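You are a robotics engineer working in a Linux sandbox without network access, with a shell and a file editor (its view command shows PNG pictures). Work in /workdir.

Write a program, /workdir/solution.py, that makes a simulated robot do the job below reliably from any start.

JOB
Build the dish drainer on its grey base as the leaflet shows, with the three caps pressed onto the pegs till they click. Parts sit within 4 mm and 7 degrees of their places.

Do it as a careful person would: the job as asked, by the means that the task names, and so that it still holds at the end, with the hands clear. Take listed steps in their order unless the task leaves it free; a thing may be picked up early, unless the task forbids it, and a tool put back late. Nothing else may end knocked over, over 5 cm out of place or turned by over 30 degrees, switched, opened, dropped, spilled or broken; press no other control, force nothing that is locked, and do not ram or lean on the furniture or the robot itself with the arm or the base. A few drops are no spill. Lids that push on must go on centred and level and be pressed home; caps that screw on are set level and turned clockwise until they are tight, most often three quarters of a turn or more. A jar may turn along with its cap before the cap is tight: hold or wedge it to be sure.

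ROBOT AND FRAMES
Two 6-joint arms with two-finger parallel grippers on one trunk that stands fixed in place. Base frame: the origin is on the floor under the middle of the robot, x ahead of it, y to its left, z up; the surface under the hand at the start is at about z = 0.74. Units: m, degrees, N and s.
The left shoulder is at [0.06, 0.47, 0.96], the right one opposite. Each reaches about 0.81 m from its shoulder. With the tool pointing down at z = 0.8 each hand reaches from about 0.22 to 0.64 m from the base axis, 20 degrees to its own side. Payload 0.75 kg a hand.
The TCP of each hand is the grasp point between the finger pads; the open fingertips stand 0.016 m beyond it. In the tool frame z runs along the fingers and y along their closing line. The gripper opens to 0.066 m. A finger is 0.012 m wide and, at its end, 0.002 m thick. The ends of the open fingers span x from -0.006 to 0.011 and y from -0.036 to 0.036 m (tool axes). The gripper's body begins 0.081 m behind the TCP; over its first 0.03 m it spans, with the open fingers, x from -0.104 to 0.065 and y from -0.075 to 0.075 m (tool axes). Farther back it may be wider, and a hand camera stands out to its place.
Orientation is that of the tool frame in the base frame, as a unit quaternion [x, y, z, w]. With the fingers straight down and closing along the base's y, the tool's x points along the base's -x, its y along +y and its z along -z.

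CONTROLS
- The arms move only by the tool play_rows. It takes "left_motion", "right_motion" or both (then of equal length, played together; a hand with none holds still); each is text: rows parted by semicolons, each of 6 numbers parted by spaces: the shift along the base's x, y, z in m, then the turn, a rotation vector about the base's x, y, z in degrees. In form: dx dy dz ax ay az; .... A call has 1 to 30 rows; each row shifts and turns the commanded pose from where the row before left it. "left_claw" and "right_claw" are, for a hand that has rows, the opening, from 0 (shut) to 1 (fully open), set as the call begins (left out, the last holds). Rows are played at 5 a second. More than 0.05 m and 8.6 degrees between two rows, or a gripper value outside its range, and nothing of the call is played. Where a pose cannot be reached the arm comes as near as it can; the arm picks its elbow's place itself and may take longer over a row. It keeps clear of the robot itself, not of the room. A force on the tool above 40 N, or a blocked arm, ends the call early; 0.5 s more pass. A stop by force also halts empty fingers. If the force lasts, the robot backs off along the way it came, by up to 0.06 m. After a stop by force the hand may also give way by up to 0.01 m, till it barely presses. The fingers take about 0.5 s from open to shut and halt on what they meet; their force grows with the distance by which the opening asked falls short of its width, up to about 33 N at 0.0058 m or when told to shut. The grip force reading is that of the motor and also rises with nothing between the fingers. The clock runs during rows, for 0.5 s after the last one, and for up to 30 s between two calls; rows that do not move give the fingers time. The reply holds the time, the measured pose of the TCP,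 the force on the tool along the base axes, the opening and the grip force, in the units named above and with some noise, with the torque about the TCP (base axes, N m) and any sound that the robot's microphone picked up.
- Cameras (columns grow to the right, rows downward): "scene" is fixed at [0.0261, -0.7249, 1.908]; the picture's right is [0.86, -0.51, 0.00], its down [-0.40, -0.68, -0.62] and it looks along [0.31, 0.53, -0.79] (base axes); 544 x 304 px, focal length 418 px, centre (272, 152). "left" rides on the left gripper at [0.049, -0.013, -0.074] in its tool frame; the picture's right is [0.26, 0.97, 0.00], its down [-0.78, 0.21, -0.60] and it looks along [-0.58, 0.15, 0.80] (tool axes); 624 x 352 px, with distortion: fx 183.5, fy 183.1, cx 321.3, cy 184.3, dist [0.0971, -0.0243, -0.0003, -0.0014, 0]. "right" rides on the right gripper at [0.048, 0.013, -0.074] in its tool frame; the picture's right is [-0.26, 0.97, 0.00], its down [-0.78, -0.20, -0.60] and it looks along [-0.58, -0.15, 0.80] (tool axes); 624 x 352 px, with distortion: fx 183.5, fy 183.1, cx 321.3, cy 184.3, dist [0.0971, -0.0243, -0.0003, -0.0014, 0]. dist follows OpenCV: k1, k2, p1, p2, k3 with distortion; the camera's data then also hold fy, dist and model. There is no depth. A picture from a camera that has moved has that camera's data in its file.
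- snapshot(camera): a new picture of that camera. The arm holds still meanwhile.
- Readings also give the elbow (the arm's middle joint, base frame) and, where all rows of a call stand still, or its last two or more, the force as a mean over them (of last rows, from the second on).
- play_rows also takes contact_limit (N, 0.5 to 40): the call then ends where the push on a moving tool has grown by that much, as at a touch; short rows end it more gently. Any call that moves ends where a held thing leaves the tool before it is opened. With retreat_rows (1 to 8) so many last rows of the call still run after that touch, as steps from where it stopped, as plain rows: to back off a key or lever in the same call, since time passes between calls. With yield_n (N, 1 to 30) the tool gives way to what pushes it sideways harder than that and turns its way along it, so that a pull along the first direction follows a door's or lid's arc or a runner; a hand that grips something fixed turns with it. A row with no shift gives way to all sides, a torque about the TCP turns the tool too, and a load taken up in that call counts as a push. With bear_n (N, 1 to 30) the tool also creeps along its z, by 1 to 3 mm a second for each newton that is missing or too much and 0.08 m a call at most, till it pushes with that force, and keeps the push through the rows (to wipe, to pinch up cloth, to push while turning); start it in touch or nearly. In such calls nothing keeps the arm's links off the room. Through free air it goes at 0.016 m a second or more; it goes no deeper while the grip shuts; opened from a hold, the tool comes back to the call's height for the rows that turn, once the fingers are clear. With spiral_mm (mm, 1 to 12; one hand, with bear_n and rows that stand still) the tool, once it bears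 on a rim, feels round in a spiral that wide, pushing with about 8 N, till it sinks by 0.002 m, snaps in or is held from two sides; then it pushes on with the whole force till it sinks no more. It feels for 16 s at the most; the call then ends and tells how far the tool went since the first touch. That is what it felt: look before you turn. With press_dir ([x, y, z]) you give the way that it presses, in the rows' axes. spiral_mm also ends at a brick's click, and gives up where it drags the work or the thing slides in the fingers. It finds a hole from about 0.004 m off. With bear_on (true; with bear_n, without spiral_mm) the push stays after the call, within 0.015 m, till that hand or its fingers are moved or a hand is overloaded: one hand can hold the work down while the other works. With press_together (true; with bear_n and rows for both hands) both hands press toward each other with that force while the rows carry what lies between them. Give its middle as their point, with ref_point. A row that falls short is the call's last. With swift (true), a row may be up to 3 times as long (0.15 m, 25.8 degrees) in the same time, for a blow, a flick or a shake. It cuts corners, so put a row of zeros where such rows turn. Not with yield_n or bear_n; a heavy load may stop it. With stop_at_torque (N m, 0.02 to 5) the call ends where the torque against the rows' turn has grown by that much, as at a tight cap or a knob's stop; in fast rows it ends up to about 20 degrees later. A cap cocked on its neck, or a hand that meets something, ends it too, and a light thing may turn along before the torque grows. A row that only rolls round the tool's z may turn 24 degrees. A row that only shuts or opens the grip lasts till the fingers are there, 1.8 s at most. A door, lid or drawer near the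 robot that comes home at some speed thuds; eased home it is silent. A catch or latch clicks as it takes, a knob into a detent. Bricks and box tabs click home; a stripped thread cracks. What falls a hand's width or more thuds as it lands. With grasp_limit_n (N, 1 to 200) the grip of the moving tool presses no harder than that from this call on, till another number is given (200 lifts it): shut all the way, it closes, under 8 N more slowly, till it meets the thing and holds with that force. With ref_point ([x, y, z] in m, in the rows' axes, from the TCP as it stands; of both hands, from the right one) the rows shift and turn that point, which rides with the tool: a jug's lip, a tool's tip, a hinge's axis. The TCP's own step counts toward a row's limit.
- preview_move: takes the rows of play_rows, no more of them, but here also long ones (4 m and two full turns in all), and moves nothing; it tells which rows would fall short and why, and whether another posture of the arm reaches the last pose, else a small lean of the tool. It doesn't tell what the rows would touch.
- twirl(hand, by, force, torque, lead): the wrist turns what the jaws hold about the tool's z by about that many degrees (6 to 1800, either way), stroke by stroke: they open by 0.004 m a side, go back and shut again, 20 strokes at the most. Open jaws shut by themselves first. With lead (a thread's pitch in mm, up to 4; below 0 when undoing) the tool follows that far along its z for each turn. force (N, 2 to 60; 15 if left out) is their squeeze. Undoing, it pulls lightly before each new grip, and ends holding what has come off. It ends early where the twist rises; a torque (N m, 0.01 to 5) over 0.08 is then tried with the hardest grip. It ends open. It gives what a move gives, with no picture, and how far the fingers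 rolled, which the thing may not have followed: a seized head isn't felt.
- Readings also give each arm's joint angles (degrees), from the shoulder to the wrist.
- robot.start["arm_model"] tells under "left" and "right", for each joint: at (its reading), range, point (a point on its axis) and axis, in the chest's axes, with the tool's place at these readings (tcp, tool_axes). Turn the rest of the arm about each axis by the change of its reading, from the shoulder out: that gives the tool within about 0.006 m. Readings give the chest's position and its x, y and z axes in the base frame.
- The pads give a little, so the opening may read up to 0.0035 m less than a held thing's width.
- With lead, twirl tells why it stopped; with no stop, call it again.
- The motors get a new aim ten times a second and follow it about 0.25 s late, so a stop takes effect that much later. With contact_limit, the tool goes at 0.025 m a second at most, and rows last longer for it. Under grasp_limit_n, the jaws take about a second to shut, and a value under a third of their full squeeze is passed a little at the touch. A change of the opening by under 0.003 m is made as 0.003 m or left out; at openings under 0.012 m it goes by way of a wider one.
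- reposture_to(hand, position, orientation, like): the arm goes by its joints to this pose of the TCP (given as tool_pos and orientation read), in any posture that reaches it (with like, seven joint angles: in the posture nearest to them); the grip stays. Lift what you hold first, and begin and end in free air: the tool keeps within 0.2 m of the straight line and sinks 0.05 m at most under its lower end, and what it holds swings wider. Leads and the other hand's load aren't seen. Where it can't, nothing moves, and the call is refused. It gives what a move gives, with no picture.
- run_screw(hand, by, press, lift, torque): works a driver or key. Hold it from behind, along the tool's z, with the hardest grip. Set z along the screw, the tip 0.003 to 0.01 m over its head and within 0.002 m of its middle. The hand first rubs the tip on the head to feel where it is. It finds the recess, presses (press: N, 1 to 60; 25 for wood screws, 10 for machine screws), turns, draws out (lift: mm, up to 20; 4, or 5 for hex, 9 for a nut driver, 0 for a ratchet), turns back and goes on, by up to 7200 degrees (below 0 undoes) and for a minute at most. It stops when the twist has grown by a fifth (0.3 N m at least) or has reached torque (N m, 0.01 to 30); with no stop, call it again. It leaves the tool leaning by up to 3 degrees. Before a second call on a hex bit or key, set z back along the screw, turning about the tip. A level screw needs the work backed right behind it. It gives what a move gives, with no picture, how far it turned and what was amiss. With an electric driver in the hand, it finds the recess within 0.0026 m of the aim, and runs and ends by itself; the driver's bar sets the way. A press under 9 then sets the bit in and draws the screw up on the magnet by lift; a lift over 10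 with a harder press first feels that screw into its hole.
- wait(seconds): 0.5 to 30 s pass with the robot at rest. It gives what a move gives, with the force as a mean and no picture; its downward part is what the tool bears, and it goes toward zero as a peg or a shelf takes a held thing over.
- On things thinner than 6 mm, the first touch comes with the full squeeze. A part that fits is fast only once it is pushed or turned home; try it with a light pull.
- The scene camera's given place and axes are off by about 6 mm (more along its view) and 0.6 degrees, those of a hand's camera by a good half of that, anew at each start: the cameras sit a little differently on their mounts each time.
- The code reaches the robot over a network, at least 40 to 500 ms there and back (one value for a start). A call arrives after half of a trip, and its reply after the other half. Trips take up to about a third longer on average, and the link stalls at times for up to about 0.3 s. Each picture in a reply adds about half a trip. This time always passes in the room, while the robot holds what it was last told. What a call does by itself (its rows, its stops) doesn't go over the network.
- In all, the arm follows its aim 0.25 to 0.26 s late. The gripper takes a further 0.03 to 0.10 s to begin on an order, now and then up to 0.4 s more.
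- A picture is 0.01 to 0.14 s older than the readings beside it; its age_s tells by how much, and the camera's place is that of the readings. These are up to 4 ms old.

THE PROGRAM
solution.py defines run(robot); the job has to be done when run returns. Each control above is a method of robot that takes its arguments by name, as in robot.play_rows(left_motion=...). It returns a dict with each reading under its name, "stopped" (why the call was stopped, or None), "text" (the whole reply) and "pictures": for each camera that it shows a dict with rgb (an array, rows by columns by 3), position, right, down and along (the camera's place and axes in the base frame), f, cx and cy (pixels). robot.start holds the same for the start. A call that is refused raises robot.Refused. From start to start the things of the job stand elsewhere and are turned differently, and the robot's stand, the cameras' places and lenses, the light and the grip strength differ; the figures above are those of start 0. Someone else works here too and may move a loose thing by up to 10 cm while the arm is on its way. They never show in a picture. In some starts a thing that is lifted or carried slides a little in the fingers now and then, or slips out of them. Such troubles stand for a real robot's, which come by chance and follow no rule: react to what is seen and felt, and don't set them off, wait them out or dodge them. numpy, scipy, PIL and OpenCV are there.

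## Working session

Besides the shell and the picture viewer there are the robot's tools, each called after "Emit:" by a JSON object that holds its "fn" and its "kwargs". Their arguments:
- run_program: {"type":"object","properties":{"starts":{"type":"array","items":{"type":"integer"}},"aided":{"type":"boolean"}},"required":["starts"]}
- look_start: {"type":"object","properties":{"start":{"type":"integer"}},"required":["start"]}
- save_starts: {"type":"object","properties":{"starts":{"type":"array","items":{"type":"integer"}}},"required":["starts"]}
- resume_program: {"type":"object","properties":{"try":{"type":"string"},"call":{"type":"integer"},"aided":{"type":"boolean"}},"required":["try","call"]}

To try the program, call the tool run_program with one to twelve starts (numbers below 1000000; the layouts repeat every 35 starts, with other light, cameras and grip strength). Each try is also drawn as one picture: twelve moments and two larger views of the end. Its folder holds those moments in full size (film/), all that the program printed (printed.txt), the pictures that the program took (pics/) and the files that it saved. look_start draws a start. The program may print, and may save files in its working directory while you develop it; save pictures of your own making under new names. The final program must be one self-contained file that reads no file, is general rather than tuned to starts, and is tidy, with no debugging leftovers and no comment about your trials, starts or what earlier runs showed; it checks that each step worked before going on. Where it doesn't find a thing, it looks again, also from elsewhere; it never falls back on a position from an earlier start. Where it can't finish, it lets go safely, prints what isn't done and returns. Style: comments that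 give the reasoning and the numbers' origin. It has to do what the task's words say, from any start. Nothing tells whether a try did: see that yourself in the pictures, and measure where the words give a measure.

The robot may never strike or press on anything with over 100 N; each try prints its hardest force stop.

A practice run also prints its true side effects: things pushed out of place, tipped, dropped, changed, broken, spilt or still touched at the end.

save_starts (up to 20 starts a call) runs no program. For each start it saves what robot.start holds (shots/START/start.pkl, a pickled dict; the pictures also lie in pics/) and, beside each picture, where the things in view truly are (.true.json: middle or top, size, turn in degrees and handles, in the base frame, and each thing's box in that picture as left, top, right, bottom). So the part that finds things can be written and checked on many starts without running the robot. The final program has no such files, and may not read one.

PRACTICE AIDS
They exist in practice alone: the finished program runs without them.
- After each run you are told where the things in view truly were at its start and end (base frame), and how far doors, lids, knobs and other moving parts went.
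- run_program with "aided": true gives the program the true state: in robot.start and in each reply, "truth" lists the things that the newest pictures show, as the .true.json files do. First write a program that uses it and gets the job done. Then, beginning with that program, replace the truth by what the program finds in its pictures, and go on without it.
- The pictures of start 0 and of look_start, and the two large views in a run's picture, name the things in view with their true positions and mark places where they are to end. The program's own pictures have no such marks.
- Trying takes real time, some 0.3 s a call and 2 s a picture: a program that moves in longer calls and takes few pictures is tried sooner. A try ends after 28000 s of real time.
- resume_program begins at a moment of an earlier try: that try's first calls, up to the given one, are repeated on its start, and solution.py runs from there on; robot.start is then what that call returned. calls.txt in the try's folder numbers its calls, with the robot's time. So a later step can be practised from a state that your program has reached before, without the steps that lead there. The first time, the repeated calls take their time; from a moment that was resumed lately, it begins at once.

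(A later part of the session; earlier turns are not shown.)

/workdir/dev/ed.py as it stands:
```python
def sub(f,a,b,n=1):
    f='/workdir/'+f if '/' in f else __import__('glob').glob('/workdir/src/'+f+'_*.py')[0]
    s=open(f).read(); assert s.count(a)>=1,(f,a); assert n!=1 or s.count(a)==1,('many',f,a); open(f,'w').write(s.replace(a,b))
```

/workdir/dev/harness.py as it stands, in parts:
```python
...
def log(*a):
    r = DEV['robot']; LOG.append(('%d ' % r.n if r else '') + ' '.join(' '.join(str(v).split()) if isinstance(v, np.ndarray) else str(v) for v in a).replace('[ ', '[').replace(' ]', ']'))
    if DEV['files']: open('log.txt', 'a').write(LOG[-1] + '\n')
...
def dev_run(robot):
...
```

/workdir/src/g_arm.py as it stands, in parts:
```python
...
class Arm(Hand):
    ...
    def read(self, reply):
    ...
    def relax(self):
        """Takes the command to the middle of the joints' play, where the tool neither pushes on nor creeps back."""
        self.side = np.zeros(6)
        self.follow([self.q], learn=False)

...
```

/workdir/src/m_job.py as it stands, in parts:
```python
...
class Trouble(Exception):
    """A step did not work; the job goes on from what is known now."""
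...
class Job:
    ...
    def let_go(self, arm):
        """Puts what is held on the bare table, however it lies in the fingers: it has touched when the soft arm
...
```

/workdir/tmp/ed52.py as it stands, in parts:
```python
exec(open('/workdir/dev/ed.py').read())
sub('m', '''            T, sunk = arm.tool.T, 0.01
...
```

```bash
cd /workdir; sed -n 360,704p src/m_job.py; cat src/z_run.py
```

```text
        obstacles, hull = scene.obstacles(body), load_hull(body.shape, body.T)
        ways = [radius * heading(angle) + up * UP for radius, up in ((0.022, 0), (0.04, 0.01), (0.07, 0.03), (0.12, 0.09))
                for angle in np.arange(10) * 36 * DEG]
        options = [(scene.doubt(body, feet, scene.foresee(picture, body, T)) + np.linalg.norm(way) / 700, T)
                   for way in ways for T in [shift(*way) @ hover]
                   if np.isfinite(strain(arm, T)) and obstacles.clearance([T], arm.gap, hull) > 0.008]
        shown = False
        for expected, T in sorted(options, key=lambda option: option[0])[:2]:
            if scene.doubt(body, feet) > max(0.5 * MM, 1.2 * expected):
                self.fly(arm, T, 0.008)
                self.see_held(arm)
                log("  show", (T - hover)[:3, 3].round(3), "%.2f %.2f" % (expected / MM, scene.doubt(body, feet) / MM))  #dev
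                shown = True
        return shown

    def place(self, arm, body, spot):
        scene, kind = self.scene, spot.kind
        turn = dither = np.eye(4)
        needed = [one for one in [spot.parent] + [seat.body for seat in spot.supports] if one is not None]

        def aim(height):
            return arm.pull_in(shift(0, 0, height) @ spot.goal() @ dither @ turn @ inv(body.T), 0.012)

        def error():
            """The part's origin from its goal, in the base frame."""
            return body.place() - spot.goal()[:3, 3]

        def wide_of_aim():
            """How far the worse foot is from over its place."""
            off = apply(body.world(), kind.feet) - apply(spot.goal() @ dither @ turn, kind.feet)
            return np.linalg.norm(off[:, :2], axis=1).max()

        for attempt in range(9):
            # Three misses in a row also cast doubt on how the part lies in the fingers.
            afresh = attempt % 3 == 0 or slip(body, self.gripped) > SLID
            if afresh:
                if attempt:
                    self.examine(arm, body)
                turn = self.best_turn(arm, body, spot)
                arm.hold = aim(0)
                log("PLACE", arm.name, body.kind, spot.goal()[:3, 3].round(3), describe(arm, aim(0)))  #dev
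                self.travel(arm, arm.pull_in(aim(spot.entry + 0.03)))
            self.slacken(body, 0.5 if afresh else 1.0)
            picture = self.see_held(arm, *needed)
            for _ in range(2):
                if spot.entry and self.show(arm, body, picture, aim(spot.entry + 0.02)):
                    self.fly(arm, aim(spot.entry + 0.022), 0.008)
                arm.line(aim(spot.entry + 0.013))
                doubt = scene.doubt(body, kind.feet)
                self.see_held(arm, *needed)
                if scene.doubt(body, kind.feet) <= doubt:
                    break
            if slip(body, self.gripped) > SLID and attempt < 2:
                continue
            if not spot.entry:
                break
            # After three misses the aim itself may be off, so the tries wander outward on a sunflower's spiral.
            wander = np.sqrt(max(attempt - 2, 0))
            swivel = 0.5 * DEG * (-1) ** attempt * (body.kind == "hoop")
            dither = flat(*0.7 * MM * wander * heading(2.4 * attempt)[:2], wander * swivel)
            for again in range(4):
                if again:
                    arm.line(aim(spot.entry + 0.012))
                for height in (0.007, 0.003):
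                    arm.line(aim(spot.entry + height))
                if wide_of_aim() < (0.9 + 0.25 * again) * MM:
                    break
            if wide_of_aim() > 4 * MM:      # a part that has turned in the fingers can put its place out of reach
                raise Failed("the %s does not get over its place" % body.kind)
            e0 = error(), wide_of_aim() / MM, again  #dev
            inside = False
            for depth in (0.004, 0.010):
                arm.line(aim(max(spot.entry - depth, -0.001)), 0.002, learn=False)
                log("  plunge", (e0[0] / MM).round(1), "%.1f %d" % e0[1:], (error() / MM).round(1), "F", arm.force, "sd", relative_spread(scene, arm, body, spot), arm.heard)  #dev
                inside = error()[2] < spot.entry - 0.55 * depth
                if not inside or body.kind == "cap":
                    break
            dither = np.eye(4)
            if inside and self.push_home(arm, body, spot, aim, error):
                break
            for one in needed:
                scene.loosen(one, sigma(0.7, 0.7, 0, 0, 0, 0.1))
            A = arm.tool.T
            arm.line(shift(0, 0, spot.entry + 0.008 - error()[2]) @ A, 0.004, learn=False)
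            arm.line(aim(spot.entry + 0.025))
        else:
            raise Failed("the %s does not go in" % body.kind)
        if not spot.entry:
            self.lower(arm, aim, error)
        self.release(arm, body, spot)

    def lower(self, arm, aim, error):
        for over in (0.001, 0.003, 0.005):
            arm.line(aim(-over), 0.003, learn=False)
            log("  down", (error() / MM).round(1), "F", arm.force)  #dev
            if error()[2] < 0.8 * MM:
                break

    def push_home(self, arm, body, spot, aim, error):
        """The hand also goes down where the part stands on the rim and slides in the fingers, so this is looked at."""
        if body.kind == "cap":
            spot.clicked = self.press(arm, aim, error)
            return spot.clicked
        before = body.T
        for rocking in ((), (2, -2), (4, -4)) if "rail" in body.kind else ((),):
            # A rail's notches are 0.8 mm wider than the bearers, which have more play than that in their pockets.
            # Where a notch stands on one, moving the rail to and fro draws that bearer under it.
            for way in rocking:
                arm.line(shift(*way * MM * spot.goal()[:3, 0]) @ aim(error()[2] - 0.005), 0.001, learn=False)
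                log("  rock", way, (error() / MM).round(1), "F", arm.force)  #dev
                if error()[2] < 1.5 * MM:
                    break
            self.lower(arm, aim, error)
            self.slacken(body)
            self.see_held(arm)
            height = apply(body.world(), spot.kind.feet)[:, 2].max() - spot.goal()[2, 3]
            log("  home", (error() / MM).round(1), "%.1f" % (height / MM))  #dev
            if not 3.5 * MM < height < 9 * MM:
                break
        down = height < (3.5 if "rail" in body.kind else 5) * MM
        # A part that has turned in the fingers may have gone down beside its place. If it is right at it, it stays:
        # drawn out askew, it would jam in its hole and take the rail along.
        return down and np.linalg.norm(error()[:2]) < (6 if slip(body, before) < SLID else 3) * MM

    def best_turn(self, arm, body, spot):
        """The part may lie otherwise in the fingers than was planned."""
        site = Site([arm], spot.kind, spot.goal(), self.scene.obstacles(body), True, inv(body.T)[None], LENIENT)
        cost, turn = site.best_hold()
        if np.isinf(cost):
            raise Trouble("no room to set the %s as it is held" % body.kind)
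        return turn

    def press(self, arm, aim, error):
        """A push bends the soft arm outward unless each joint is given its share of it beforehand."""
        off = np.zeros(3)
        for force in range(4, 37, 3):
            off[:2] -= 0.4 * error()[:2]
            T = shift(*off) @ aim(error()[2] - 1.5 * MM)
            arm.follow([arm.angles_for(T, arm.q)], 1, False, np.array([0, 0, -force, 0, 0, 0]))
            log("  press", force, (error() / MM).round(1), "F", arm.force, arm.heard)  #dev
            if "snap" in arm.heard:
                break
        clicked = "snap" in arm.heard
        arm.relax()     # no higher: the peg would come out of its hole with the cap
        return clicked or "snap" in arm.heard

    def release(self, arm, body, spot):
        scene = self.scene
        arm.relax()
        hold = arm.tool.T
        arm.grip(self.opening(arm, body, hold))
        self.load[arm] = None
        T = spot.goal() if spot.parent is None else inv(spot.parent.world()) @ spot.goal()
        scene.put(body, T, sigma(1.2, 1.2, 1.5, 1, 1, 1), spot.parent)
        self.disturb(arm)
        fallen = body.fallen()
        arm.through([backed_off(arm, hold, way) for way in (0.006, 0.014, 0.025, 0.04, 0.06, 0.08)[:6 if fallen else 4]])
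        if fallen and not spot.entry:   # it may topple or roll, or have been mistaken end for end
            arm.hold = None
            return scene.lose(body)
        self.see(arm, body)
        log("  END", (untwist(inv(spot.goal()) @ body.world()) * U).round(1))  #dev
        scene.settle(body)
        if spot.entry and spot.body is not body:
            raise Failed("the %s is not home" % body.kind)
        arm.hold = None

    def carry(self, body, legs):
        for arm, G, spot in legs:
            self.pick(arm, body, G)
            self.place(arm, body, spot)

    def tow(self, way):
        scene, tray = self.scene, self.scene.tray
        _, arm, G = best_tow(scene, way)
        if arm is None:
            return
        log("TOW", arm.name, way.round(3), describe(arm, tray.T @ G))  #dev
        arm.claw = 0.018 / FULL_GAP
        self.approach(arm, tray, G)
        arm.grip(0)
        if not 0.001 < arm.gap < 0.006:
            raise Failed("the tray's rim is not between the fingers")
        A = arm.tool.T
        try:
            for _ in range(2):
                arm.line(shift(*way) @ A, 0.008, learn=False)
        finally:
            scene.put(tray, shift(*(arm.tool.T - A)[:2, 3]) @ tray.T, level(3, 3), axes=flat(*G[:2, 3], 0))
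        hold = arm.tool.T
        arm.grip(0.018)
        arm.hold = None
        arm.through([backed_off(arm, hold, up) for up in (0.01, 0.025, 0.05, 0.08)])
        self.see(arm, tray)
        for picture in self.look_round(tray.place(), 0.22):
            self.take_in(picture)
        log("  tray at", tray.T[:2, 3].round(3), yaw_of(tray.T) / DEG)  #dev

    # ---- the steps ----
    def set_tray(self):
        scene = self.scene
        way, turn = plan_tray(scene)
        if turn:
            scene.turn_round(scene.tray)
        for body in to_put_aside(scene, way):
            _, leg = best_aside(scene, body, way)
            if leg is None:
                raise GiveUp("no room to put the %s aside" % body.kind)
            self.carry(body, [leg])
        if way.any():
            self.tow(way)
        self.tray_set = True

    def tidy(self):
        """Finds what is missing and stands up what has fallen over, as far as there is room for that now."""
        for _ in range(10):
            self.search()
            fallen = [body for body in self.scene.bodies if body.fallen()]
            plan = next(((body, legs) for margin in (USUAL, LENIENT) for body in fallen
                         if (legs := righting(self.scene, body, margin))), None)
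            if plan is None:
                return
            checkpoint(self, "fallen")  #dev
            self.carry(plan[0], plan[1][:1])
        raise GiveUp("the %s keeps falling over" % plan[0].kind)

    def build(self):
        while to_do := self.scene.unfilled():
            checkpoint(self, to_do[0])  #dev
            _, body, legs = next_route(self.scene, to_do[0])
            log("route %s %.1f" % (to_do[0], _))  #dev
            if not legs:
                for body in filter(Node.fallen, self.scene.parts[to_do[0]]):
                    self.scene.lose(body)       # it may lie otherwise than it seemed
                raise (Trouble if self.scene.missing() else GiveUp)("no way to the seat of a " + to_do[0])
            self.carry(body, legs)
            self.tidy()

    def inspect(self):
        """Each part has to show in its seat, in views from both sides."""
        scene = self.scene
        seated = [seat.body for seats in scene.seats.values() for seat in seats]
        views = [self.take_in(self.view(arm, scene.tray.place(), yaw, 0.33))
                 for arm, yaws in zip(self.arms.values(), ((-20, -80), (20, 80))) for yaw in yaws]
        for body in seated:
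            pixels, coloured = np.array([view[body][2:] for view in views]).T
            if pixels.sum() > 60 and pixels @ coloured < 0.5 * pixels.sum():
                scene.lose(body)
        if scene.missing():
            raise Trouble("not in its seat: " + ", ".join(body.kind for body in scene.missing()))

    def withdraw(self, arm):
        """Takes a hand that is down among the parts 4 cm back; an empty one opens first."""
        A, empty = arm.tool.T, self.load[arm] is None
        if A[2, 3] < 0.92:
            if empty and arm.claw == 0:
                arm.grip(arm.gap + 0.008)
            arm.through([backed_off(arm, A, way) if empty else arm.pull_in(shift(0, 0, way) @ A)
                         for way in (0.006, 0.014, 0.025, 0.04)])

    def let_go(self, arm):
        """Puts what is held on the bare table, however it lies in the fingers: it has touched when the soft arm
        stays 15 mm over its aim, which is about 15 N."""
        body = self.load[arm]
        if body is not None and between_fingers(arm, body):
            self.view_bare_table(arm)
            T = arm.tool.T
            with contextlib.suppress(Stopped):
                while TABLE_Z + 0.035 < arm.tool.T[2, 3] < T[2, 3] + 0.015:
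                    T = shift(0, 0, -0.008) @ T
                    arm.line(T, learn=False)
            arm.relax()
            arm.grip(FULL_GAP)
        if body is not None:
            self.scene.lose(body)
        self.load[arm] = None
        self.withdraw(arm)

    def recover(self):
        """Frees the hands, finds what is missing and puts down what is still held."""
        for arm, body in self.load.items():
            if body is not None and not between_fingers(arm, body):
                self.scene.lose(body)
                self.load[arm] = None
            self.withdraw(arm)
        self.search()
        for arm, body in self.load.items():
            if body is not None:
                self.examine(arm, body)
                spot = best_stop(self.scene, arm, body)
                if spot is None:
                    self.let_go(arm)
                else:
                    self.place(arm, body, spot)

    def work(self):
        if self.scene.table is None:
            self.survey()
            checkpoint(self, "survey")  #dev
        self.tidy()
        if not self.tray_set:
            self.set_tray()
        self.build()
        self.inspect()

    def persist(self):
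        """Goes on from each trouble with what is known then."""
        troubles = []
        while len(troubles) < 30:
            try:
                if troubles:
                    self.recover()
                return self.work()
            except GiveUp:
                raise
            except Exception as trouble:    # also a refused call, or a picture that nothing can be reckoned from
                print("Trouble:", trouble)
                log("TROUBLE", trouble, "" if isinstance(trouble, (Trouble, Stopped)) else traceback.format_exc())  #dev
                again = troubles[-1:] == [str(trouble)]
                troubles.append(str(trouble))
                for arm in self.arms.values():
                    if arm.hold is not None and (again or isinstance(trouble, (Failed, Stopped))):
                        arm.failed.append(arm.hold)
                    arm.hold = None
                checkpoint(self, "trouble")  #dev
        raise GiveUp("too many troubles")

    def run(self):
        try:
            self.persist()
            print("The drainer is built.")
        except GiveUp as reason:
            log("GIVEUP", reason)  #dev
            print("Giving up: %s. Not in place: %s." % (reason, ", ".join(self.scene.unfilled()) or "nothing that is known"))
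        for step in (self.let_go, self.park):
            for arm in self.arms.values():
                with contextlib.suppress(Stopped):
                    step(arm)

    def resume(self):  #dev
        if getattr(self, "mark", "") in ("trouble", "search"):  #dev
            try: self.recover()  #dev
            except (Trouble, Stopped) as trouble:  #dev
                log("TROUBLE", trouble); self.recover()  #dev
        self.run()  #dev


def run(robot):
    Job(robot).run()
```

```bash
cd /workdir; ls -d tries/* runs/* 2>/dev/null | tail -15; ls; d=$(find . -maxdepth 2 -name "050_start213" | head -1); echo $d; grep -n "press\|END\|PLACE.*cap" $d/printed.txt | tail -45 | cut -c1-200
```

```text
runs/049_start177
runs/049_start178
runs/049_start179
runs/049_start180
runs/049_start181
runs/050_start182
runs/050_start183
runs/050_start184
runs/050_start185
runs/050_start186
runs/050_start187
runs/050_start188
runs/050_start211
runs/050_start212
runs/050_start213
dev
explib.py
pics
plot.py
runs
shots
solution.py
src
src_bak_0300
src_bak_0440
src_bak_1656
src_bak_1935
src_bak_2300
start0
tmp
tools.py
./runs/050_start213
```

```bash
cd /workdir; d=runs/050_start213; ls $d | head -30; head -c 600 $d/calls.txt; echo; tail -c 1500 $d/printed.txt; cat dev/harness.py | head -80
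```

```text
calls.txt
ck0037.pkl
ck0112.pkl
ck0126.pkl
ck0137.pkl
ck0175.pkl
ck0215.pkl
ck0269.pkl
ck0291.pkl
ck0302.pkl
ck0337.pkl
ck0389.pkl
ck0421.pkl
ck0466.pkl
ck0519.pkl
ck0552.pkl
ck0594.pkl
ck0634.pkl
ck0671.pkl
ck0702.pkl
ck0745.pkl
ck0778.pkl
ck0817.pkl
film
film.png
log.pkl
log.txt
pics
printed.txt
solution.py
1 1.3 s play_rows
2 5.0 s play_rows
3 6.3 s play_rows
4 8.0 s play_rows
5 10.1 s play_rows
6 11.4 s play_rows
7 12.9 s play_rows
8 16.5 s play_rows
9 17.8 s play_rows
10 18.0 s snapshot
11 21.4 s play_rows
12 21.7 s snapshot
13 24.0 s play_rows
14 24.2 s snapshot
15 27.5 s play_rows
16 27.8 s snapshot
17 30.1 s play_rows
18 30.3 s snapshot
19 33.4 s play_rows
20 33.7 s snapshot
21 35.4 s play_rows
22 37.2 s play_rows
23 38.6 s play_rows
24 40.0 s play_rows
25 43.6 s play_rows
26 45.1 s play_rows
27 45.3 s snapshot
28 47.9 s play_rows
29 48.1 s snapshot
30 50.2 s play_rows
31 50.5 s snapshot
32
Trouble: stopped in row 3 (left hand): the held thing left the tool; the commanded pose is now the measured one
Trouble: stopped in row 9 (left hand): the held thing left the tool; the commanded pose is now the measured one
The drainer is built.
871 no truth calls 871 t 1187.6 cpu 153


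# ---- development harness ----
import pickle, os, time, io, traceback
np.set_printoptions(suppress=True, linewidth=200, precision=3)
U = np.r_[[1000] * 3, [1 / DEG] * 3]
LOG, DEV = [], dict(robot=None, files=False)
def log(*a):
    r = DEV['robot']; LOG.append(('%d ' % r.n if r else '') + ' '.join(' '.join(str(v).split()) if isinstance(v, np.ndarray) else str(v) for v in a).replace('[ ', '[').replace(' ]', ']'))
    if DEV['files']: open('log.txt', 'a').write(LOG[-1] + '\n')
class Rec:
    def __init__(s, robot, n=0):
        s.r, s.start, s.Refused, s.n, s.log, s.truth, s.last = robot, robot.start, robot.Refused, n, [], [], {}
    def __getattr__(s, name):
        def call(**kw):
            r = getattr(s.r, name)(**kw); s.n += 1; s.last = r
            if r.get('truth') and name == 'snapshot': s.truth = r['truth']
            s.log.append((s.n, name, kw, {k: v for k, v in r.items() if k != 'pictures'}))
            more = [l for l in r['text'].split('\n') if not l.startswith(('left_', 'right_', 'chest', 't:')) and 'joints allow' not in l]
            if more and name != 'snapshot': log('  !!', ' | '.join(more)[:300])
            return r
        return call
def shared():
    d = {k: v for k, v in globals().items() if isinstance(v, type) and v.__module__ == Job.__module__}
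    d.update({'S' + k: v for k, v in SHAPES.items()}); d.update({'K' + k: v for k, v in KINDS.items()}); d.update({'F' + str(k): v for k, v in FALLEN.items()}); d['robot'] = DEV['robot']
    return d
def dumps(job):
    ids = {id(v): k for k, v in shared().items()}; f = io.BytesIO(); p = pickle.Pickler(f); p.persistent_id = lambda o: ids.get(id(o))
    job.scene.outlines = []; p.dump(job); return f.getvalue()
def loads(b):
    u = pickle.Unpickler(io.BytesIO(b)); u.persistent_load = shared().__getitem__; return u.load()
def upgrade(job):
    for ss in (*job.scene.seats.values(), *job.scene.slots.values()):
        for s in ss: s.__dict__.setdefault('clicked', s.body is not None)
    for a in job.arms.values(): a.__dict__.setdefault('whites', []); a.__dict__.setdefault('failed', []); a.__dict__.setdefault('hold', None)
    job.__dict__.setdefault('gripped', next((b.T for b in job.load.values() if b is not None), np.eye(4))); job.scene.__dict__.setdefault('margin', 0.0015); job.__dict__.setdefault('sweeps', 1); job.__dict__.setdefault('tray_set', True)
    for b in job.scene.index: b.__dict__.setdefault('doubts', 0); b.__dict__.setdefault('handling', KINDS.get(b.kind)); b.__dict__.setdefault('quality', 2.0)
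    job.scene.__dict__.setdefault('scenery', [])
    for b in job.scene.scenery: b.__dict__.setdefault('handling', None)
    job.scene.__dict__.setdefault('reachable', (AREA.xy[..., 0] > job.scene.edge) & (FROM_SHOULDERS.min(0) < 0.8))
def checkpoint(job, name):
    job.mark = name
    if DEV['files']:
        open('ck%04d.pkl' % DEV['robot'].n, 'wb').write(dumps(job)); pickle.dump(DEV['robot'].log, open('log.pkl', 'wb'))
    log('CK', name, 't', DEV['robot'].last.get('t'))
def describe(arm, T):
    q = inverse(arm.name, T) / DEG
    return 'reach %.3f lean %.0f q456 %.0f %.0f %.0f' % (np.linalg.norm(wrist_of(arm.name, T)), np.arccos(np.clip(-T[2, 2], -1, 1)) / DEG, *q[3:])
def relative_spread(w, arm, body, spot):
    pts = [(-.038, 0, 0), (.038, 0, 0)] if body.kind == 'hoop' else [(0, 0, 0)]
    def f(): w.pose_hands(); return (apply(body.world(), pts) - apply(spot.goal(), pts))[:, :2].ravel()
    saved, f0 = w.save(), f(); nodes = [body, arm.slack, arm.offsets, arm.base, w.tray] + [s.body for s in spot.supports if s.body]; J = np.zeros((len(f0), len(w.P)))
    for n in nodes:
        for i in range(6):
            T = n.T; n.T = n.moved(T, np.eye(6)[i] * 1e-5); J[:, w.block(n).start + i] = (f() - f0) * 1e5; n.T = T
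    w.pose_hands(); return (np.sqrt(np.diag(J @ w.P @ J.T)) * 1000).round(1)
def DRAW(o, k=2):
    im = cv2.resize(o.picture.rgb.astype(np.uint8)[..., ::-1], None, fx=k, fy=k, interpolation=cv2.INTER_CUBIC)
    for uv, e, st in zip(o.uv, o.residual(), o.strength):
        cv2.circle(im, tuple(np.rint(((uv + .5) * k - .5) * 16).astype(int)), 10, (255, 0, 255) if st < .15 else (0, 255, 0) if abs(e) < .9 else (0, 0, 255), -1, cv2.LINE_AA, 4)
    return im
MIDDLE = dict(tray=10, bearer=13, hoop=49, peg=55, cap=9, cup=44.5, holder=12); MIDDLE['hoop rail'] = 14; MIDDLE['peg rail'] = 21.5
def versus(b):
    X = b.world(); c = apply(X, (0, 0, MIDDLE[b.kind] * MM)); ts = [t for t in DEV['robot'].truth if TKIND.get(t['name'], t['name']) == b.kind]
    if not ts: return ''
    t = min(ts, key=lambda t: np.linalg.norm(c - t['centre'])); d = (c - t['centre']) * 1000
    return ' T(%.0f %.0f %.0f y%.1f t%.0f)' % (*d, wrap(yaw_of(X) / DEG - t['yaw'], 90) * (b.kind not in ('peg', 'cap', 'cup')), np.arccos(np.clip(X[2, 2], -1, 1)) / DEG - t['tilt'])
def note_view(job, arm, picture, saved, fits, colours, odd, needed):
    w = job.scene
    if DEV['files']: cv2.imwrite('v%04d.jpg' % getattr(picture, 'n', DEV['robot'].n), DRAW(w.outlines[0]) if w.outlines else picture.rgb[..., ::-1].astype(np.uint8), [1, 85])
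    after, T1 = w.save(), arm.camera.world(); w.restore(saved); T0 = arm.camera.world(); w.restore(after); needed = [b for b in needed if b in saved[0]]
    log('   see', (untwist(inv(T0) @ T1) * U).round(1)[:3], *['%s %s %d/%.2f c%.2f' % (b.kind, ' '.join(str((untwist(inv(saved[0][b][0]) @ b.T) * U).round(1)).split()), *fits.get(b, (0, 0)), colours.get(b, (0, 0))[1]) + versus(b) for b in needed], 'tray' + versus(w.tray),
        *['ODD %s %d/%.2f c%d/%.2f' % (b.kind, *fits[b], *colours[b]) for b in odd])
TKIND = {'drainer base': 'tray', 'notched bearer': 'bearer', 'plate hoop': 'hoop', 'glass peg': 'peg', 'cutlery cup': 'cup', 'peg cap': 'cap', 'hoop holder': 'holder'}
def judge(truth):
    B = [(k, flat(*t['centre'][:2], (t['yaw'] + (90 if k in ('bearer', 'hoop') else 0)) * DEG, t['centre'][2] - MIDDLE.get(k, 0) * MM)) for t in truth for k in [TKIND.get(t['name'], t['name'])]]
    tray = [T for k, T in B if k == 'tray']
    if not tray: return 'no truth'
    res = []
    for turn in (0, np.pi):
```

```bash
cd /workdir; cat > tmp/rise.py <<'E'
import pickle,glob,numpy as np
for d in sorted(glob.glob('runs/050_*')):
    L=pickle.load(open(d+'/log.pkl','rb'))
    for i,(n,name,kw,r) in enumerate(L):
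        if 'snap' in r['text'] and name=='play_rows' and 'heard' in r['text']:
            h='left' if 'left_motion' in kw else 'right'
            z0=r[h+'_tool_pos'][2]
            print(d[-3:],n,[ '%.1f/%.0f/%.0f'%((L[j][3][h+'_tool_pos'][2]-z0)*1000, L[j][3][h+'_finger_gap']*1000, L[j][3][h+'_contact_force'][2]) for j in range(i,min(i+4,len(L)))])
E
python3 tmp/rise.py
```

```text
182 724 ['0.0/17/17', '1.7/17/-1', '1.8/17/-1', '1.9/42/0']
182 759 ['0.0/17/14', '0.2/17/1', '0.4/17/-1', '-0.6/42/-0']
182 795 ['0.0/17/13', '0.9/17/0', '1.0/17/-0', '1.0/42/-1']
183 587 ['0.0/17/14', '0.7/17/-2', '0.9/17/-1', '1.4/42/-2']
183 619 ['0.0/17/16', '0.7/17/-1', '0.7/17/-2', '0.9/42/-2']
183 656 ['0.0/17/18', '0.7/17/2', '0.8/17/0', '0.7/42/0']
184 710 ['0.0/17/14', '0.5/17/-3', '0.7/17/-2', '1.7/42/-1']
184 748 ['0.0/17/12', '0.5/17/-1', '0.7/17/-2', '1.5/42/-2']
184 792 ['0.0/17/14', '0.3/17/1', '0.7/17/-2', '0.9/41/-1']
185 744 ['0.0/17/16', '0.7/17/-0', '0.8/17/-1', '1.0/42/-1']
185 798 ['0.0/17/14', '0.4/17/3', '0.4/17/1', '0.4/42/1']
185 842 ['0.0/17/13', '2.8/17/-1', '4.7/17/-2', '5.2/42/-0']
186 708 ['0.0/16/14', '1.4/16/-1', '2.7/16/-3', '3.7/42/-0']
186 747 ['0.0/17/16', '0.5/17/3', '0.5/17/2', '0.5/42/1']
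186 796 ['0.0/17/11', '0.0/17/1', '0.3/17/1', '0.7/42/-1']
187 530 ['0.0/17/13', '0.9/17/-2', '1.6/17/-2', '2.4/42/-0']
187 566 ['0.0/17/14', '0.6/17/0', '0.7/17/-2', '1.5/42/-0']
187 597 ['0.0/17/9', '0.5/17/-1', '0.6/17/-2', '0.8/42/-1']
188 734 ['0.0/17/16', '1.1/17/-2', '0.9/17/1', '0.5/42/-0']
188 768 ['0.0/17/14', '0.7/17/1', '0.8/17/1', '0.9/42/-1']
188 797 ['0.0/17/14', '0.7/17/1', '0.9/17/-2', '1.0/42/-2']
211 760 ['0.0/17/17', '0.7/17/-2', '2.1/17/-2', '2.8/42/-0']
211 797 ['0.0/17/16', '0.7/17/-0', '0.6/17/-0', '0.1/42/-1']
211 840 ['0.0/17/16', '0.2/17/0', '0.4/17/-2', '0.5/42/-1']
212 634 ['0.0/17/15', '0.5/17/1', '0.5/17/0', '0.4/42/-0']
212 676 ['0.0/17/15', '0.3/17/0', '0.5/17/0', '0.6/42/-2']
212 712 ['0.0/17/16', '0.9/17/-2', '1.1/17/-3', '1.3/42/-2']
213 740 ['0.0/17/15', '2.8/17/-2', '9.4/17/-1', '5.0/42/1']
213 773 ['0.0/17/18', '0.6/17/1', '1.5/17/-2', '1.7/42/-0']
213 812 ['0.0/17/17', '0.8/17/1', '0.9/17/-1', '1.2/42/0']
```

```bash
cd /workdir; grep -n "clicked" src/*.py; sed -n 1,60p src/a_geom.py
```

```text
src/j_scene.py:43:        self.supports, self.body, self.clicked = [], None, False
src/j_scene.py:138:            down &= body.kind != "cap" or spot.clicked      # a loose cap stands only 2 mm higher than a fast one
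src/m_job.py:461:            spot.clicked = self.press(arm, aim, error)
src/m_job.py:462:            return spot.clicked
src/m_job.py:502:        clicked = "snap" in arm.heard
src/m_job.py:504:        return clicked or "snap" in arm.heard
"""Builds the dish drainer: bearers, rails, hoops, pegs, caps and cup, in the leaflet's order.

The parts fit within a millimetre, while the arms' readings are off by several and their joints are soft. So the
program keeps one estimate of all the parts and of both arms' errors, and improves it with every picture from the
hands' cameras by fitting the parts' edges. Each pick and each seating is steered by that estimate and then looked at.
What is not where it should be is searched for, and the job goes on from what is found.
"""
import contextlib
import functools
import itertools

import cv2
import numpy as np
from scipy import ndimage
from scipy.optimize import linear_sum_assignment
from scipy.spatial import ConvexHull
from scipy.spatial.transform import Rotation

MM = 0.001
DEG = np.pi / 180
UP = np.array([0.0, 0.0, 1.0])
HANDS = ("left", "right")


# ----------------------------------------------------------------------------
# Poses are 4 x 4 matrices; a twist is (shift, rotation vector).
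# ----------------------------------------------------------------------------
def pose(R=None, t=(0, 0, 0)):
    T = np.eye(4)
    if R is not None:
        T[:3, :3] = R
    T[:3, 3] = t
    return T


def shift(x=0.0, y=0.0, z=0.0):
    return pose(None, (x, y, z))


def rot(vector):
    return cv2.Rodrigues(np.asarray(vector, float))[0]


def rotvec(R):
    return Rotation.from_matrix(R[:3, :3]).as_rotvec()


def flat(x, y, yaw, z=0.0):
    """A level pose."""
    return pose(rot([0, 0, yaw]), (x, y, z))


def inv(T):
    return pose(T[:3, :3].T, -T[:3, :3].T @ T[:3, 3])


def twist(xi):
    return pose(rot(xi[3:]), xi[:3])
```

```bash
cd /workdir; python3 - <<'E'
exec(open('/workdir/dev/ed.py').read())
sub('m', """        scene = self.scene
        arm.relax()
        hold = arm.tool.T
""", """        scene = self.scene
        if not spot.clicked:
            arm.relax()
        hold = arm.tool.T
""")
E
cat dev/main.py; cat dev/build.py; cat dev/resume.txt; ls runs/049_start178/ck*; grep -n "TROUBLE\|CK" runs/049_start178/log.txt | head -40
```

```text
def run(robot): dev_run(robot)
import sys,glob,pickle
sys.path.insert(0,'/workdir')
src=''.join(open(f).read() for f in sorted(glob.glob('/workdir/src/[a-y]_*.py')))
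for f in sys.argv[1:]: src+=open(f).read()
open('/workdir/solution.py','w').write(src)
compile(src,'solution.py','exec'); print(len(src.splitlines()),'lines')
046_start152/ck0532.pkl
runs/049_start178/ck0037.pkl
runs/049_start178/ck0107.pkl
runs/049_start178/ck0150.pkl
runs/049_start178/ck0180.pkl
runs/049_start178/ck0236.pkl
runs/049_start178/ck0277.pkl
runs/049_start178/ck0330.pkl
runs/049_start178/ck0364.pkl
runs/049_start178/ck0400.pkl
runs/049_start178/ck0435.pkl
runs/049_start178/ck0473.pkl
runs/049_start178/ck0514.pkl
runs/049_start178/ck0521.pkl
runs/049_start178/ck0530.pkl
runs/049_start178/ck0538.pkl
runs/049_start178/ck0550.pkl
runs/049_start178/ck0558.pkl
runs/049_start178/ck0562.pkl
runs/049_start178/ck0567.pkl
runs/049_start178/ck0572.pkl
runs/049_start178/ck0577.pkl
runs/049_start178/ck0582.pkl
runs/049_start178/ck0587.pkl
runs/049_start178/ck0592.pkl
runs/049_start178/ck0597.pkl
runs/049_start178/ck0602.pkl
runs/049_start178/ck0608.pkl
runs/049_start178/ck0613.pkl
runs/049_start178/ck0618.pkl
runs/049_start178/ck0624.pkl
runs/049_start178/ck0629.pkl
runs/049_start178/ck0634.pkl
runs/049_start178/ck0640.pkl
runs/049_start178/ck0646.pkl
runs/049_start178/ck0651.pkl
runs/049_start178/ck0657.pkl
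runs/049_start178/ck0663.pkl
runs/049_start178/ck0669.pkl
runs/049_start178/ck0674.pkl
runs/049_start178/ck0679.pkl
runs/049_start178/ck0685.pkl
runs/049_start178/ck0691.pkl
runs/049_start178/ck0697.pkl
runs/049_start178/ck0702.pkl
runs/049_start178/ck0711.pkl
20:37 CK survey t None
59:37 CK bearer t None
61:37 PICK left bearer [0.433 0.346 0.74] reach 0.463 lean 15 q456 -3 64 -9
73:67 PICK right bearer [0.356 -0.013 0.746] reach 0.526 lean 12 q456 -13 56 72
91:107 CK bearer t None
93:107 PICK left bearer [0.528 0.44 0.74] reach 0.469 lean 0 q456 0 51 27
114:150 CK hoop rail t None
116:150 PICK left hoop rail [0.423 0.188 0.74] reach 0.425 lean 12 q456 12 34 -45
132:180 CK hoop rail t None
134:180 PICK left hoop rail [0.419 0.241 0.74] reach 0.405 lean 0 q456 0 42 -34
173:236 CK peg rail t None
175:236 PICK left peg rail [0.387 0.295 0.74] reach 0.314 lean 12 q456 19 21 -52
196:277 CK hoop t None
198:277 PICK right hoop [0.539 -0.427 0.745] reach 0.449 lean 29 q456 36 52 -25
223:330 CK hoop t None
225:330 PICK right hoop [0.541 -0.251 0.745] reach 0.478 lean 20 q456 18 45 10
243:364 CK hoop t None
245:364 PICK right hoop [0.54 -0.295 0.745] reach 0.474 lean 13 q456 7 47 15
263:400 CK hoop t None
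265:400 PICK right hoop [0.54 -0.339 0.745] reach 0.470 lean 10 q456 -4 50 19
283:435 CK hoop t None
285:435 PICK right hoop [0.539 -0.383 0.745] reach 0.459 lean 10 q456 -3 48 13
303:473 CK peg t None
305:473 PICK right peg [0.448 -0.272 0.745] reach 0.413 lean 35 q456 -46 53 120
325:514 TROUBLE no room to set the peg as it is held 
326:514 CK trouble t None
332:521 TROUBLE the peg rail is not where it was 
333:521 CK trouble t None
343:530 CK search t None
354:538 CK search t None
372:550 CK search t None
426:558 CK search t None
453:562 TROUBLE the peg is not where it was 
454:562 CK trouble t None
460:567 TROUBLE the peg is not where it was 
461:567 CK trouble t None
468:572 TROUBLE the peg is not where it was 
469:572 CK trouble t None
475:577 TROUBLE the peg is not where it was 
476:577 CK trouble t None
```

```bash
cd /workdir; sed -n 80,140p dev/harness.py; grep -n "CK" runs/050_start187/log.txt | head -30
```

```text
    for turn in (0, np.pi):
        out = []
        for k, T in B:
            if k in KINDS:
                e = min(((untwist(inv(tray[0] @ flat(0, 0, turn) @ S) @ T)[:3] * 1000) for S in dict(STEPS)[k]), key=np.linalg.norm); out.append((k, np.linalg.norm(e)))
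        res.append(out)
    out = min(res, key=lambda o: sum(min(e, 20) for _, e in o))
    return 'JUDGE %s ' % ('ok' if max(e for _, e in out) < 3.5 else 'BAD') + ' '.join('%s%s%.1f' % (k[0], k[-1], e) for k, e in out)
def dev_run(robot):
    t = time.process_time(); DEV['files'] = True; pickle.dump(robot.start, open('start.pkl', 'wb'))
    r = DEV['robot'] = Rec(robot); resume = robot.start.get('t', 0) > 0
    try:
        if resume:
            f = open('/workdir/dev/resume.txt').read().strip(); r.n = int(f[-8:-4]); job = loads(open('/workdir/runs/' + f, 'rb').read()); upgrade(job); job.resume()
        else: Job(r).run()
    except Exception:
        log(traceback.format_exc()); print(traceback.format_exc()[-300:])
    pickle.dump(r.log, open('log.pkl', 'wb')); r.snapshot(camera='scene')
    log(judge(r.truth), 'calls', r.n, 't', r.log[-2][3].get('t'), 'cpu %.0f' % (time.process_time() - t)); print(LOG[-1])

def yaw_of(T): return np.arctan2(T[1, 0], T[0, 0])
16:37 CK survey t None
106:37 CK bearer t None
108:37 PICK left bearer [0.343 0.446 0.74] reach 0.356 lean 15 q456 1 49 1
121:64 PICK right bearer [0.38 0.011 0.746] reach 0.538 lean 15 q456 -16 56 -113
138:97 CK bearer t None
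140:97 PICK left bearer [0.443 0.355 0.74] reach 0.399 lean 0 q456 0 41 -10
158:134 CK hoop rail t None
160:134 PICK left hoop rail [0.406 0.154 0.74] reach 0.420 lean 12 q456 15 36 -57
176:161 CK hoop rail t None
178:161 PICK left hoop rail [0.414 0.209 0.74] reach 0.389 lean 12 q456 16 31 -58
194:189 CK peg rail t None
196:189 PICK left peg rail [0.422 0.27 0.74] reach 0.325 lean 12 q456 19 23 -56
212:222 CK hoop t None
214:222 PICK right hoop [0.536 -0.283 0.745] reach 0.467 lean 21 q456 22 46 -1
232:258 CK hoop t None
234:258 PICK right hoop [0.539 -0.326 0.745] reach 0.466 lean 14 q456 10 48 4
252:298 CK hoop t None
254:298 PICK right hoop [0.549 -0.458 0.745] reach 0.461 lean 10 q456 1 48 -3
272:328 CK hoop t None
274:328 PICK right hoop [0.546 -0.414 0.745] reach 0.460 lean 10 q456 -1 48 3
292:362 CK hoop t None
294:362 PICK right hoop [0.543 -0.37 0.745] reach 0.464 lean 10 q456 -2 49 9
312:394 CK peg t None
314:394 PICK right peg [0.455 -0.443 0.745] reach 0.383 lean 28 q456 39 49 -117
333:430 CK peg t None
335:430 PICK right peg [0.45 -0.377 0.745] reach 0.397 lean 20 q456 27 49 -109
353:464 CK peg t None
355:464 PICK right peg [0.445 -0.312 0.745] reach 0.401 lean 20 q456 28 47 -101
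373:499 CK cap t None
375:499 PICK right cap [0.548 -0.195 0.74] reach 0.520 lean 28 q456 34 51 -91
```

```bash
cd /workdir; cat > dev/main_letgo.py <<'E'
def run(robot):
    first = robot.start['left_tool_pos'][0]
    todo = ['hoop rail', 'hoop', 'peg', 'cap']
    pick = Job.pick
    def pick2(self, arm, body, G):
        pick(self, arm, body, G)
        if body.kind in todo:
            todo.remove(body.kind)
            log('INJECT let_go', body.kind)
            self.let_go(arm)
            raise Trouble('test of putting down the ' + body.kind)
    Job.pick = pick2
    dev_run(robot)
E
python3 dev/build.py dev/harness.py dev/main_letgo.py
```

```text
3125 lines
```

Emit:
{"fn": "run_program", "kwargs": {"starts": [187,212], "aided": true}}

```text
start 187: the program ran to its end; ended at 1736 s after 1324 calls; force stops 8, the hardest at 50 N; side effects: none; picture: runs/051_start187/film.png
truly, at the start (base frame, m): drainer base middle [0.389, -0.059, 0.75], turned -87.0 degrees; notched bearer middle [0.45, 0.352, 0.753], turned -97.0 degrees; notched bearer middle [0.351, 0.444, 0.753], turned 83.0 degrees; hoop rail middle [0.413, 0.151, 0.754], turned -3.0 degrees; hoop rail middle [0.421, 0.206, 0.754], turned 1.0 degrees; peg rail middle [0.429, 0.266, 0.761], turned 0.0 degrees; plate hoop middle [0.54, -0.287, 0.794], turned -86.0 degrees; plate hoop middle [0.543, -0.331, 0.794], turned -86.0 degrees; plate hoop middle [0.546, -0.374, 0.794], turned -86.0 degrees; plate hoop middle [0.549, -0.418, 0.794], turned -86.0 degrees; plate hoop middle [0.552, -0.462, 0.794], turned -86.0 degrees; glass peg middle [0.449, -0.315, 0.8], turned -86.0 degrees; glass peg middle [0.453, -0.381, 0.8], turned -86.0 degrees; glass peg middle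 [0.458, -0.447, 0.8], turned -86.0 degrees; cutlery cup middle [0.313, -0.281, 0.785], turned 21.0 degrees; peg cap middle [0.325, -0.538, 0.749], turned -95.0 degrees
truly, at the end (base frame, m): drainer base middle [0.381, -0.06, 0.75], turned -87.0 degrees; notched bearer middle [0.375, 0.06, 0.759], turned -87.0 degrees; notched bearer middle [0.387, -0.18, 0.759], turned 93.0 degrees; hoop rail middle [0.305, -0.064, 0.771], turned 93.0 degrees; hoop rail middle [0.381, -0.06, 0.771], turned -87.0 degrees; peg rail middle [0.457, -0.057, 0.778], turned -87.0 degrees; plate hoop middle [0.348, -0.156, 0.817], turned -87.0 degrees; plate hoop middle [0.339, 0.032, 0.817], turned -87.0 degrees; plate hoop middle [0.341, -0.014, 0.817], turned -87.0 degrees; plate hoop middle [0.345, -0.11, 0.817], turned -87.0 degrees; plate hoop middle [0.344, -0.06, 0.817], turned -87.0 degrees; glass peg middle [0.458, -0.08, 0.823], turned -114.0 degrees; glass peg middle [0.455, -0.02, 0.823], turned -131.0 degrees; glass peg middle [0.452, 0.039, 0.823], turned -69.0 degrees; cutlery cup middle [0.462, -0.165, 0.829], turned 24.0 degrees; peg cap middle [0.455, -0.02, 0.875], turned 34.0 degrees
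Trouble: test of putting down the hoop rail
Trouble: test of putting down the hoop
Trouble: stopped in row 1 (right hand): the force on the tool passed its limit at 42 N (the readings are from after the stop); the commanded pose is now the measured one
Trouble: stopped in row 1 (right hand): the force on the tool passed its limit at 46 N (the readings are from after the stop); the commanded pose is now the measured one
Trouble: stopped in row 1 (right hand): the force on the tool passed its limit at 48 N (the readings are from after the stop); the commanded pose is now the measured one
Trouble: stopped in row 1 (right hand): the force on the tool passed its limit at 46 N (the readings are from after the stop); the commanded pose is now the measured one
Trouble: stopped in row 1 (right hand): the force on the tool passed its limit at 50 N (the readings are from after the stop); the commanded pose is now the measured one
Trouble: stopped in row 1 (right hand): the force on the tool passed its limit at 48 N (the readings are from after the stop); the commanded pose is now the measured one
Trouble: stopped in row 1 (right hand): the force on the tool passed its limit at 40 N (the readings are from after the stop); the commanded pose is now the measured one
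Trouble: stopped in row 1 (right hand): the force on the tool passed its limit at 45 N (the readings are from after the stop); the commanded pose is now the measured one
Trouble: test of putting down the peg
Trouble: test of putting down the cap
The drainer is built.
1324 JUDGE ok br0.3 br0.3 hl0.1 hl0.0 pl1.1 hp1.9 hp2.1 hp0.5 hp0.6 hp2.2 pg0.2 pg0.1 pg0.9 cp1.3 cp0.1 calls 1324 t 1735.6 cpu 230

start 212: the program ran to its end; ended at 1471 s after 1071 calls; force stops 0; side effects: none; picture: runs/051_start212/film.png
truly, at the start (base frame, m): drainer base middle [0.395, -0.008, 0.75], turned -93.0 degrees; notched bearer middle [0.408, 0.345, 0.753], turned -91.0 degrees; notched bearer middle [0.465, 0.483, 0.753], turned 148.0 degrees; hoop rail middle [0.474, 0.197, 0.754], turned -1.0 degrees; hoop rail middle [0.451, 0.258, 0.754], turned -1.0 degrees; peg rail middle [0.425, 0.3, 0.761], turned 0.0 degrees; plate hoop middle [0.497, -0.244, 0.794], turned -89.0 degrees; plate hoop middle [0.498, -0.288, 0.794], turned -89.0 degrees; plate hoop middle [0.498, -0.332, 0.794], turned -89.0 degrees; plate hoop middle [0.499, -0.376, 0.794], turned -89.0 degrees; plate hoop middle [0.5, -0.42, 0.794], turned -89.0 degrees; glass peg middle [0.404, -0.268, 0.8], turned -89.0 degrees; glass peg middle [0.405, -0.334, 0.8], turned -89.0 degrees; glass peg middle [0.406, -0.4, 0.8], turned -89.0 degrees; cutlery cup middle [0.399, -0.529, 0.785], turned 163.0 degrees; peg cap middle [0.274, -0.352, 0.749], turned 16.0 degrees
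truly, at the end (base frame, m): drainer base middle [0.369, -0.032, 0.75], turned -93.0 degrees; notched bearer middle [0.375, 0.088, 0.759], turned -93.0 degrees; notched bearer middle [0.364, -0.152, 0.759], turned -93.0 degrees; hoop rail middle [0.37, -0.032, 0.771], turned 87.0 degrees; hoop rail middle [0.294, -0.028, 0.771], turned -93.0 degrees; peg rail middle [0.445, -0.036, 0.778], turned -93.0 degrees; plate hoop middle [0.334, 0.018, 0.817], turned -93.0 degrees; plate hoop middle [0.332, -0.032, 0.817], turned -93.0 degrees; plate hoop middle [0.327, -0.126, 0.817], turned -93.0 degrees; plate hoop middle [0.329, -0.079, 0.817], turned -93.0 degrees; plate hoop middle [0.336, 0.066, 0.817], turned -93.0 degrees; glass peg middle [0.45, 0.06, 0.823], turned -173.0 degrees; glass peg middle [0.447, 0.0, 0.823], turned 13.0 degrees; glass peg middle [0.444, -0.059, 0.823], turned 12.0 degrees; cutlery cup middle [0.441, -0.144, 0.829], turned 41.0 degrees; peg cap middle [0.45, 0.06, 0.875], turned 4.0 degrees
Trouble: test of putting down the hoop rail
Trouble: test of putting down the hoop
Trouble: test of putting down the peg
Trouble: test of putting down the cap
The drainer is built.
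1071 JUDGE ok br0.3 br1.3 hl1.0 hl0.9 pl0.5 hp0.4 hp2.2 hp1.0 hp1.2 hp0.2 pg0.1 pg0.2 pg1.0 cp1.8 cp0.1 calls 1071 t 1470.0 cpu 171
```

```bash
cd /workdir; grep -n "INJECT hoop\|INJECT let_go hoop$" runs/051_start187/log.txt; awk '/INJECT let_go hoop$/{f=1} f{print} /INJECT let_go peg/{exit}' runs/051_start187/log.txt | grep -v "   see\|think" | cut -c1-210 | head -120
```

```text
256:318 INJECT let_go hoop
318 INJECT let_go hoop
339 TROUBLE test of putting down the hoop 
339 CK trouble t 457.9
340 SEARCH close ('hoop', array([0.343, -0.439,  0.684]))
349 CK search t None
349 clues [(1.0, [0.339, -0.377, 0.664]), (0.09, [0.423, -0.402, 0.87]), (0.06, [0.376, -0.257, 0.744])]
349 confirm hoop [0.374 -0.504  0.742]: 105 0.79 colour 0.99
349    holes 0.00 up 0.04
349 confirm hoop [0.331 -0.326  0.744]: 99 0.51 colour 0.99
349    holes 0.00 up 0.04
349 confirm hoop [0.359 -0.506  0.744]: 102 0.50 colour 0.99
349    holes 0.00 up 0.05
349 confirm hoop [0.347 -0.323  0.744]: 97 0.31 colour 0.97
349    holes 0.00 up 0.05
349 confirm hoop [0.388 -0.499  0.743]: 108 0.58 colour 0.98
349    holes 0.00 up 0.05
349 confirm hoop [0.316 -0.331  0.744]: 101 0.37 colour 0.98
349    holes 0.00 up 0.06
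349   found hoop [0.374 -0.504 0.742] False up 0.04
349 righting hoop 300 0 6 162
349 righting hoop 50 2 6 162
349 CK fallen t None
349 PICK right hoop [0.374 -0.504 0.742] reach 0.301 lean 18 q456 -31 35 -144
354    WIDE [45.84 0.92] [-0.6 0.8 0.2 -0.1 -0.1 -0.6]
358   shut 0.0116 [-0.1 0.1 0.1 -0.1 -0.3 -0.]
360 PLACE right hoop [0.334 -0.37 0.743] reach 0.284 lean 18 q456 33 33 -41
364    WIDE [39.19 0.81] [0.9 -0.6 -0.2 0.2 0. -0.7]
366    WIDE [39.09 0.82] [0.7 -0.6 -0. -0.1 -0.2 0.1]
369   down [0.5 0.3 -0.4] F [1.9 0.5 3.9]
372 SEARCH close ('hoop', array([0.334, -0.37 ,  0.743]))
381 CK search t None
381 clues [(0.78, [0.338, -0.429, 0.83])]
381 confirm hoop [0.332 -0.369  0.743]: 97 0.71 colour 1.00
381    holes 0.00 up 0.04
381 confirm hoop [0.335 -0.552  0.743]: 92 0.37 colour 1.00
381    holes 0.00 up 0.03
381 confirm hoop [0.346 -0.371  0.743]: 97 0.54 colour 0.99
381    holes 0.00 up 0.04
381 confirm hoop [0.32  -0.552  0.743]: 93 0.33 colour 0.97
381    holes 0.00 up 0.02
381 confirm hoop [0.318 -0.371  0.743]: 99 0.53 colour 0.97
381    holes 0.00 up 0.05
381 confirm hoop [0.35  -0.549  0.769]: 92 0.29 colour 0.96
381 confirm hoop [0.35  -0.551  0.756]: 90 0.29 colour 0.97
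381 confirm hoop [0.35  -0.551  0.743]: 89 0.30 colour 0.96
381   found hoop [0.332 -0.369 0.743] False up 0.04
381 righting hoop 300 0 6 162
381 righting hoop 27 1 6 162
381 CK fallen t None
381 PICK right hoop [0.332 -0.369 0.743] reach 0.300 lean 33 q456 45 45 -60
391   !! stops so far: 1, the hardest at 42 N | stopped in row 1 (right hand): the force on the tool passed its limit at 42 N (the readings are from after the stop); the commanded pose is now the measured one
391 TROUBLE stopped in row 1 (right hand): the force on the tool passed its limit at 42 N (the readings are from after the stop); the commanded pose is now the measured one 
391 CK trouble t 540.2
392   !! stops so far: 1, the hardest at 42 N
392 righting hoop 300 0 6 162
392 righting hoop 30 1 6 162
392 CK fallen t 541.7
392 PICK right hoop [0.333 -0.369 0.743] reach 0.294 lean 33 q456 46 45 119
393   !! stops so far: 1, the hardest at 42 N
395   !! stops so far: 1, the hardest at 42 N
396   !! stops so far: 1, the hardest at 42 N
397   !! stops so far: 1, the hardest at 42 N
398   !! stops so far: 1, the hardest at 42 N
399    WIDE [42.66 0.84] [-0.3 -0.4 0.1 -0.3 -0.3 0.6]
400   !! stops so far: 1, the hardest at 42 N
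401   !! stops so far: 1, the hardest at 42 N
402   !! stops so far: 1, the hardest at 42 N
403   !! stops so far: 1, the hardest at 42 N
404    WIDE [41.33 0.92] [0.5 -0.5 -0.4 -0. -0.1 0.4]
405   !! stops so far: 2, the hardest at 46 N | stopped in row 1 (right hand): the force on the tool passed its limit at 46 N (the readings are from after the stop); the commanded pose is now the measured one
405 TROUBLE stopped in row 1 (right hand): the force on the tool passed its limit at 46 N (the readings are from after the stop); the commanded pose is now the measured one 
405 CK trouble t 559.8
406   !! stops so far: 2, the hardest at 46 N
406 righting hoop 300 0 6 162
406 righting hoop 38 1 6 162
406 CK fallen t 561.3
406 PICK right hoop [0.333 -0.369 0.742] reach 0.296 lean 33 q456 47 44 -62
407   !! stops so far: 2, the hardest at 46 N
409   !! stops so far: 2, the hardest at 46 N
410   !! stops so far: 2, the hardest at 46 N
411   !! stops so far: 2, the hardest at 46 N
412   !! stops so far: 2, the hardest at 46 N
414   !! stops so far: 2, the hardest at 46 N
415   !! stops so far: 2, the hardest at 46 N
416   !! stops so far: 2, the hardest at 46 N
417   !! stops so far: 2, the hardest at 46 N
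418    WIDE [45.87 0.81] [-1.1 -1.6 0. -1. 0.9 -2.2]
419   !! stops so far: 2, the hardest at 46 N
420   !! stops so far: 3, the hardest at 48 N | stopped in row 1 (right hand): the force on the tool passed its limit at 48 N (the readings are from after the stop); the commanded pose is now the measured one
420 TROUBLE stopped in row 1 (right hand): the force on the tool passed its limit at 48 N (the readings are from after the stop); the commanded pose is now the measured one 
420 CK trouble t 580.0
421   !! stops so far: 3, the hardest at 48 N
421 righting hoop 300 0 6 162
421 righting hoop 38 1 6 162
421 CK fallen t 581.5
421 PICK right hoop [0.332 -0.369 0.741] reach 0.297 lean 32 q456 44 45 122
422   !! stops so far: 3, the hardest at 48 N
424   !! stops so far: 3, the hardest at 48 N
425   !! stops so far: 3, the hardest at 48 N
426   !! stops so far: 3, the hardest at 48 N
427   !! stops so far: 3, the hardest at 48 N
428    WIDE [43.39 0.83] [-0.5 -0. 0.1 -0. -0. 1.1]
429   !! stops so far: 3, the hardest at 48 N
430   !! stops so far: 3, the hardest at 48 N
431   !! stops so far: 3, the hardest at 48 N
432   !! stops so far: 3, the hardest at 48 N
433    WIDE [41.38 0.81] [0.5 0. -0. -0. -0. 0.6]
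434   !! stops so far: 4, the hardest at 48 N | stopped in row 1 (right hand): the force on the tool passed its limit at 46 N (the readings are from after the stop); the commanded pose is now the measured one
434 TROUBLE stopped in row 1 (right hand): the force on the tool passed its limit at 46 N (the readings are from after the stop); the commanded pose is now the measured one 
434 CK trouble t 599.7
435   !! stops so far: 4, the hardest at 48 N
435 righting hoop 300 0 6 162
435 righting hoop 45 1 6 162
435 CK fallen t 601.2
435 PICK right hoop [0.332 -0.369 0.741] reach 0.298 lean 32 q456 45 44 -60
436   !! stops so far: 4, the hardest at 48 N
438   !! stops so far: 4, the hardest at 48 N
439   !! stops so far: 4, the hardest at 48 N
440   !! stops so far: 4, the hardest at 48 N
441   !! stops so far: 4, the hardest at 48 N
```

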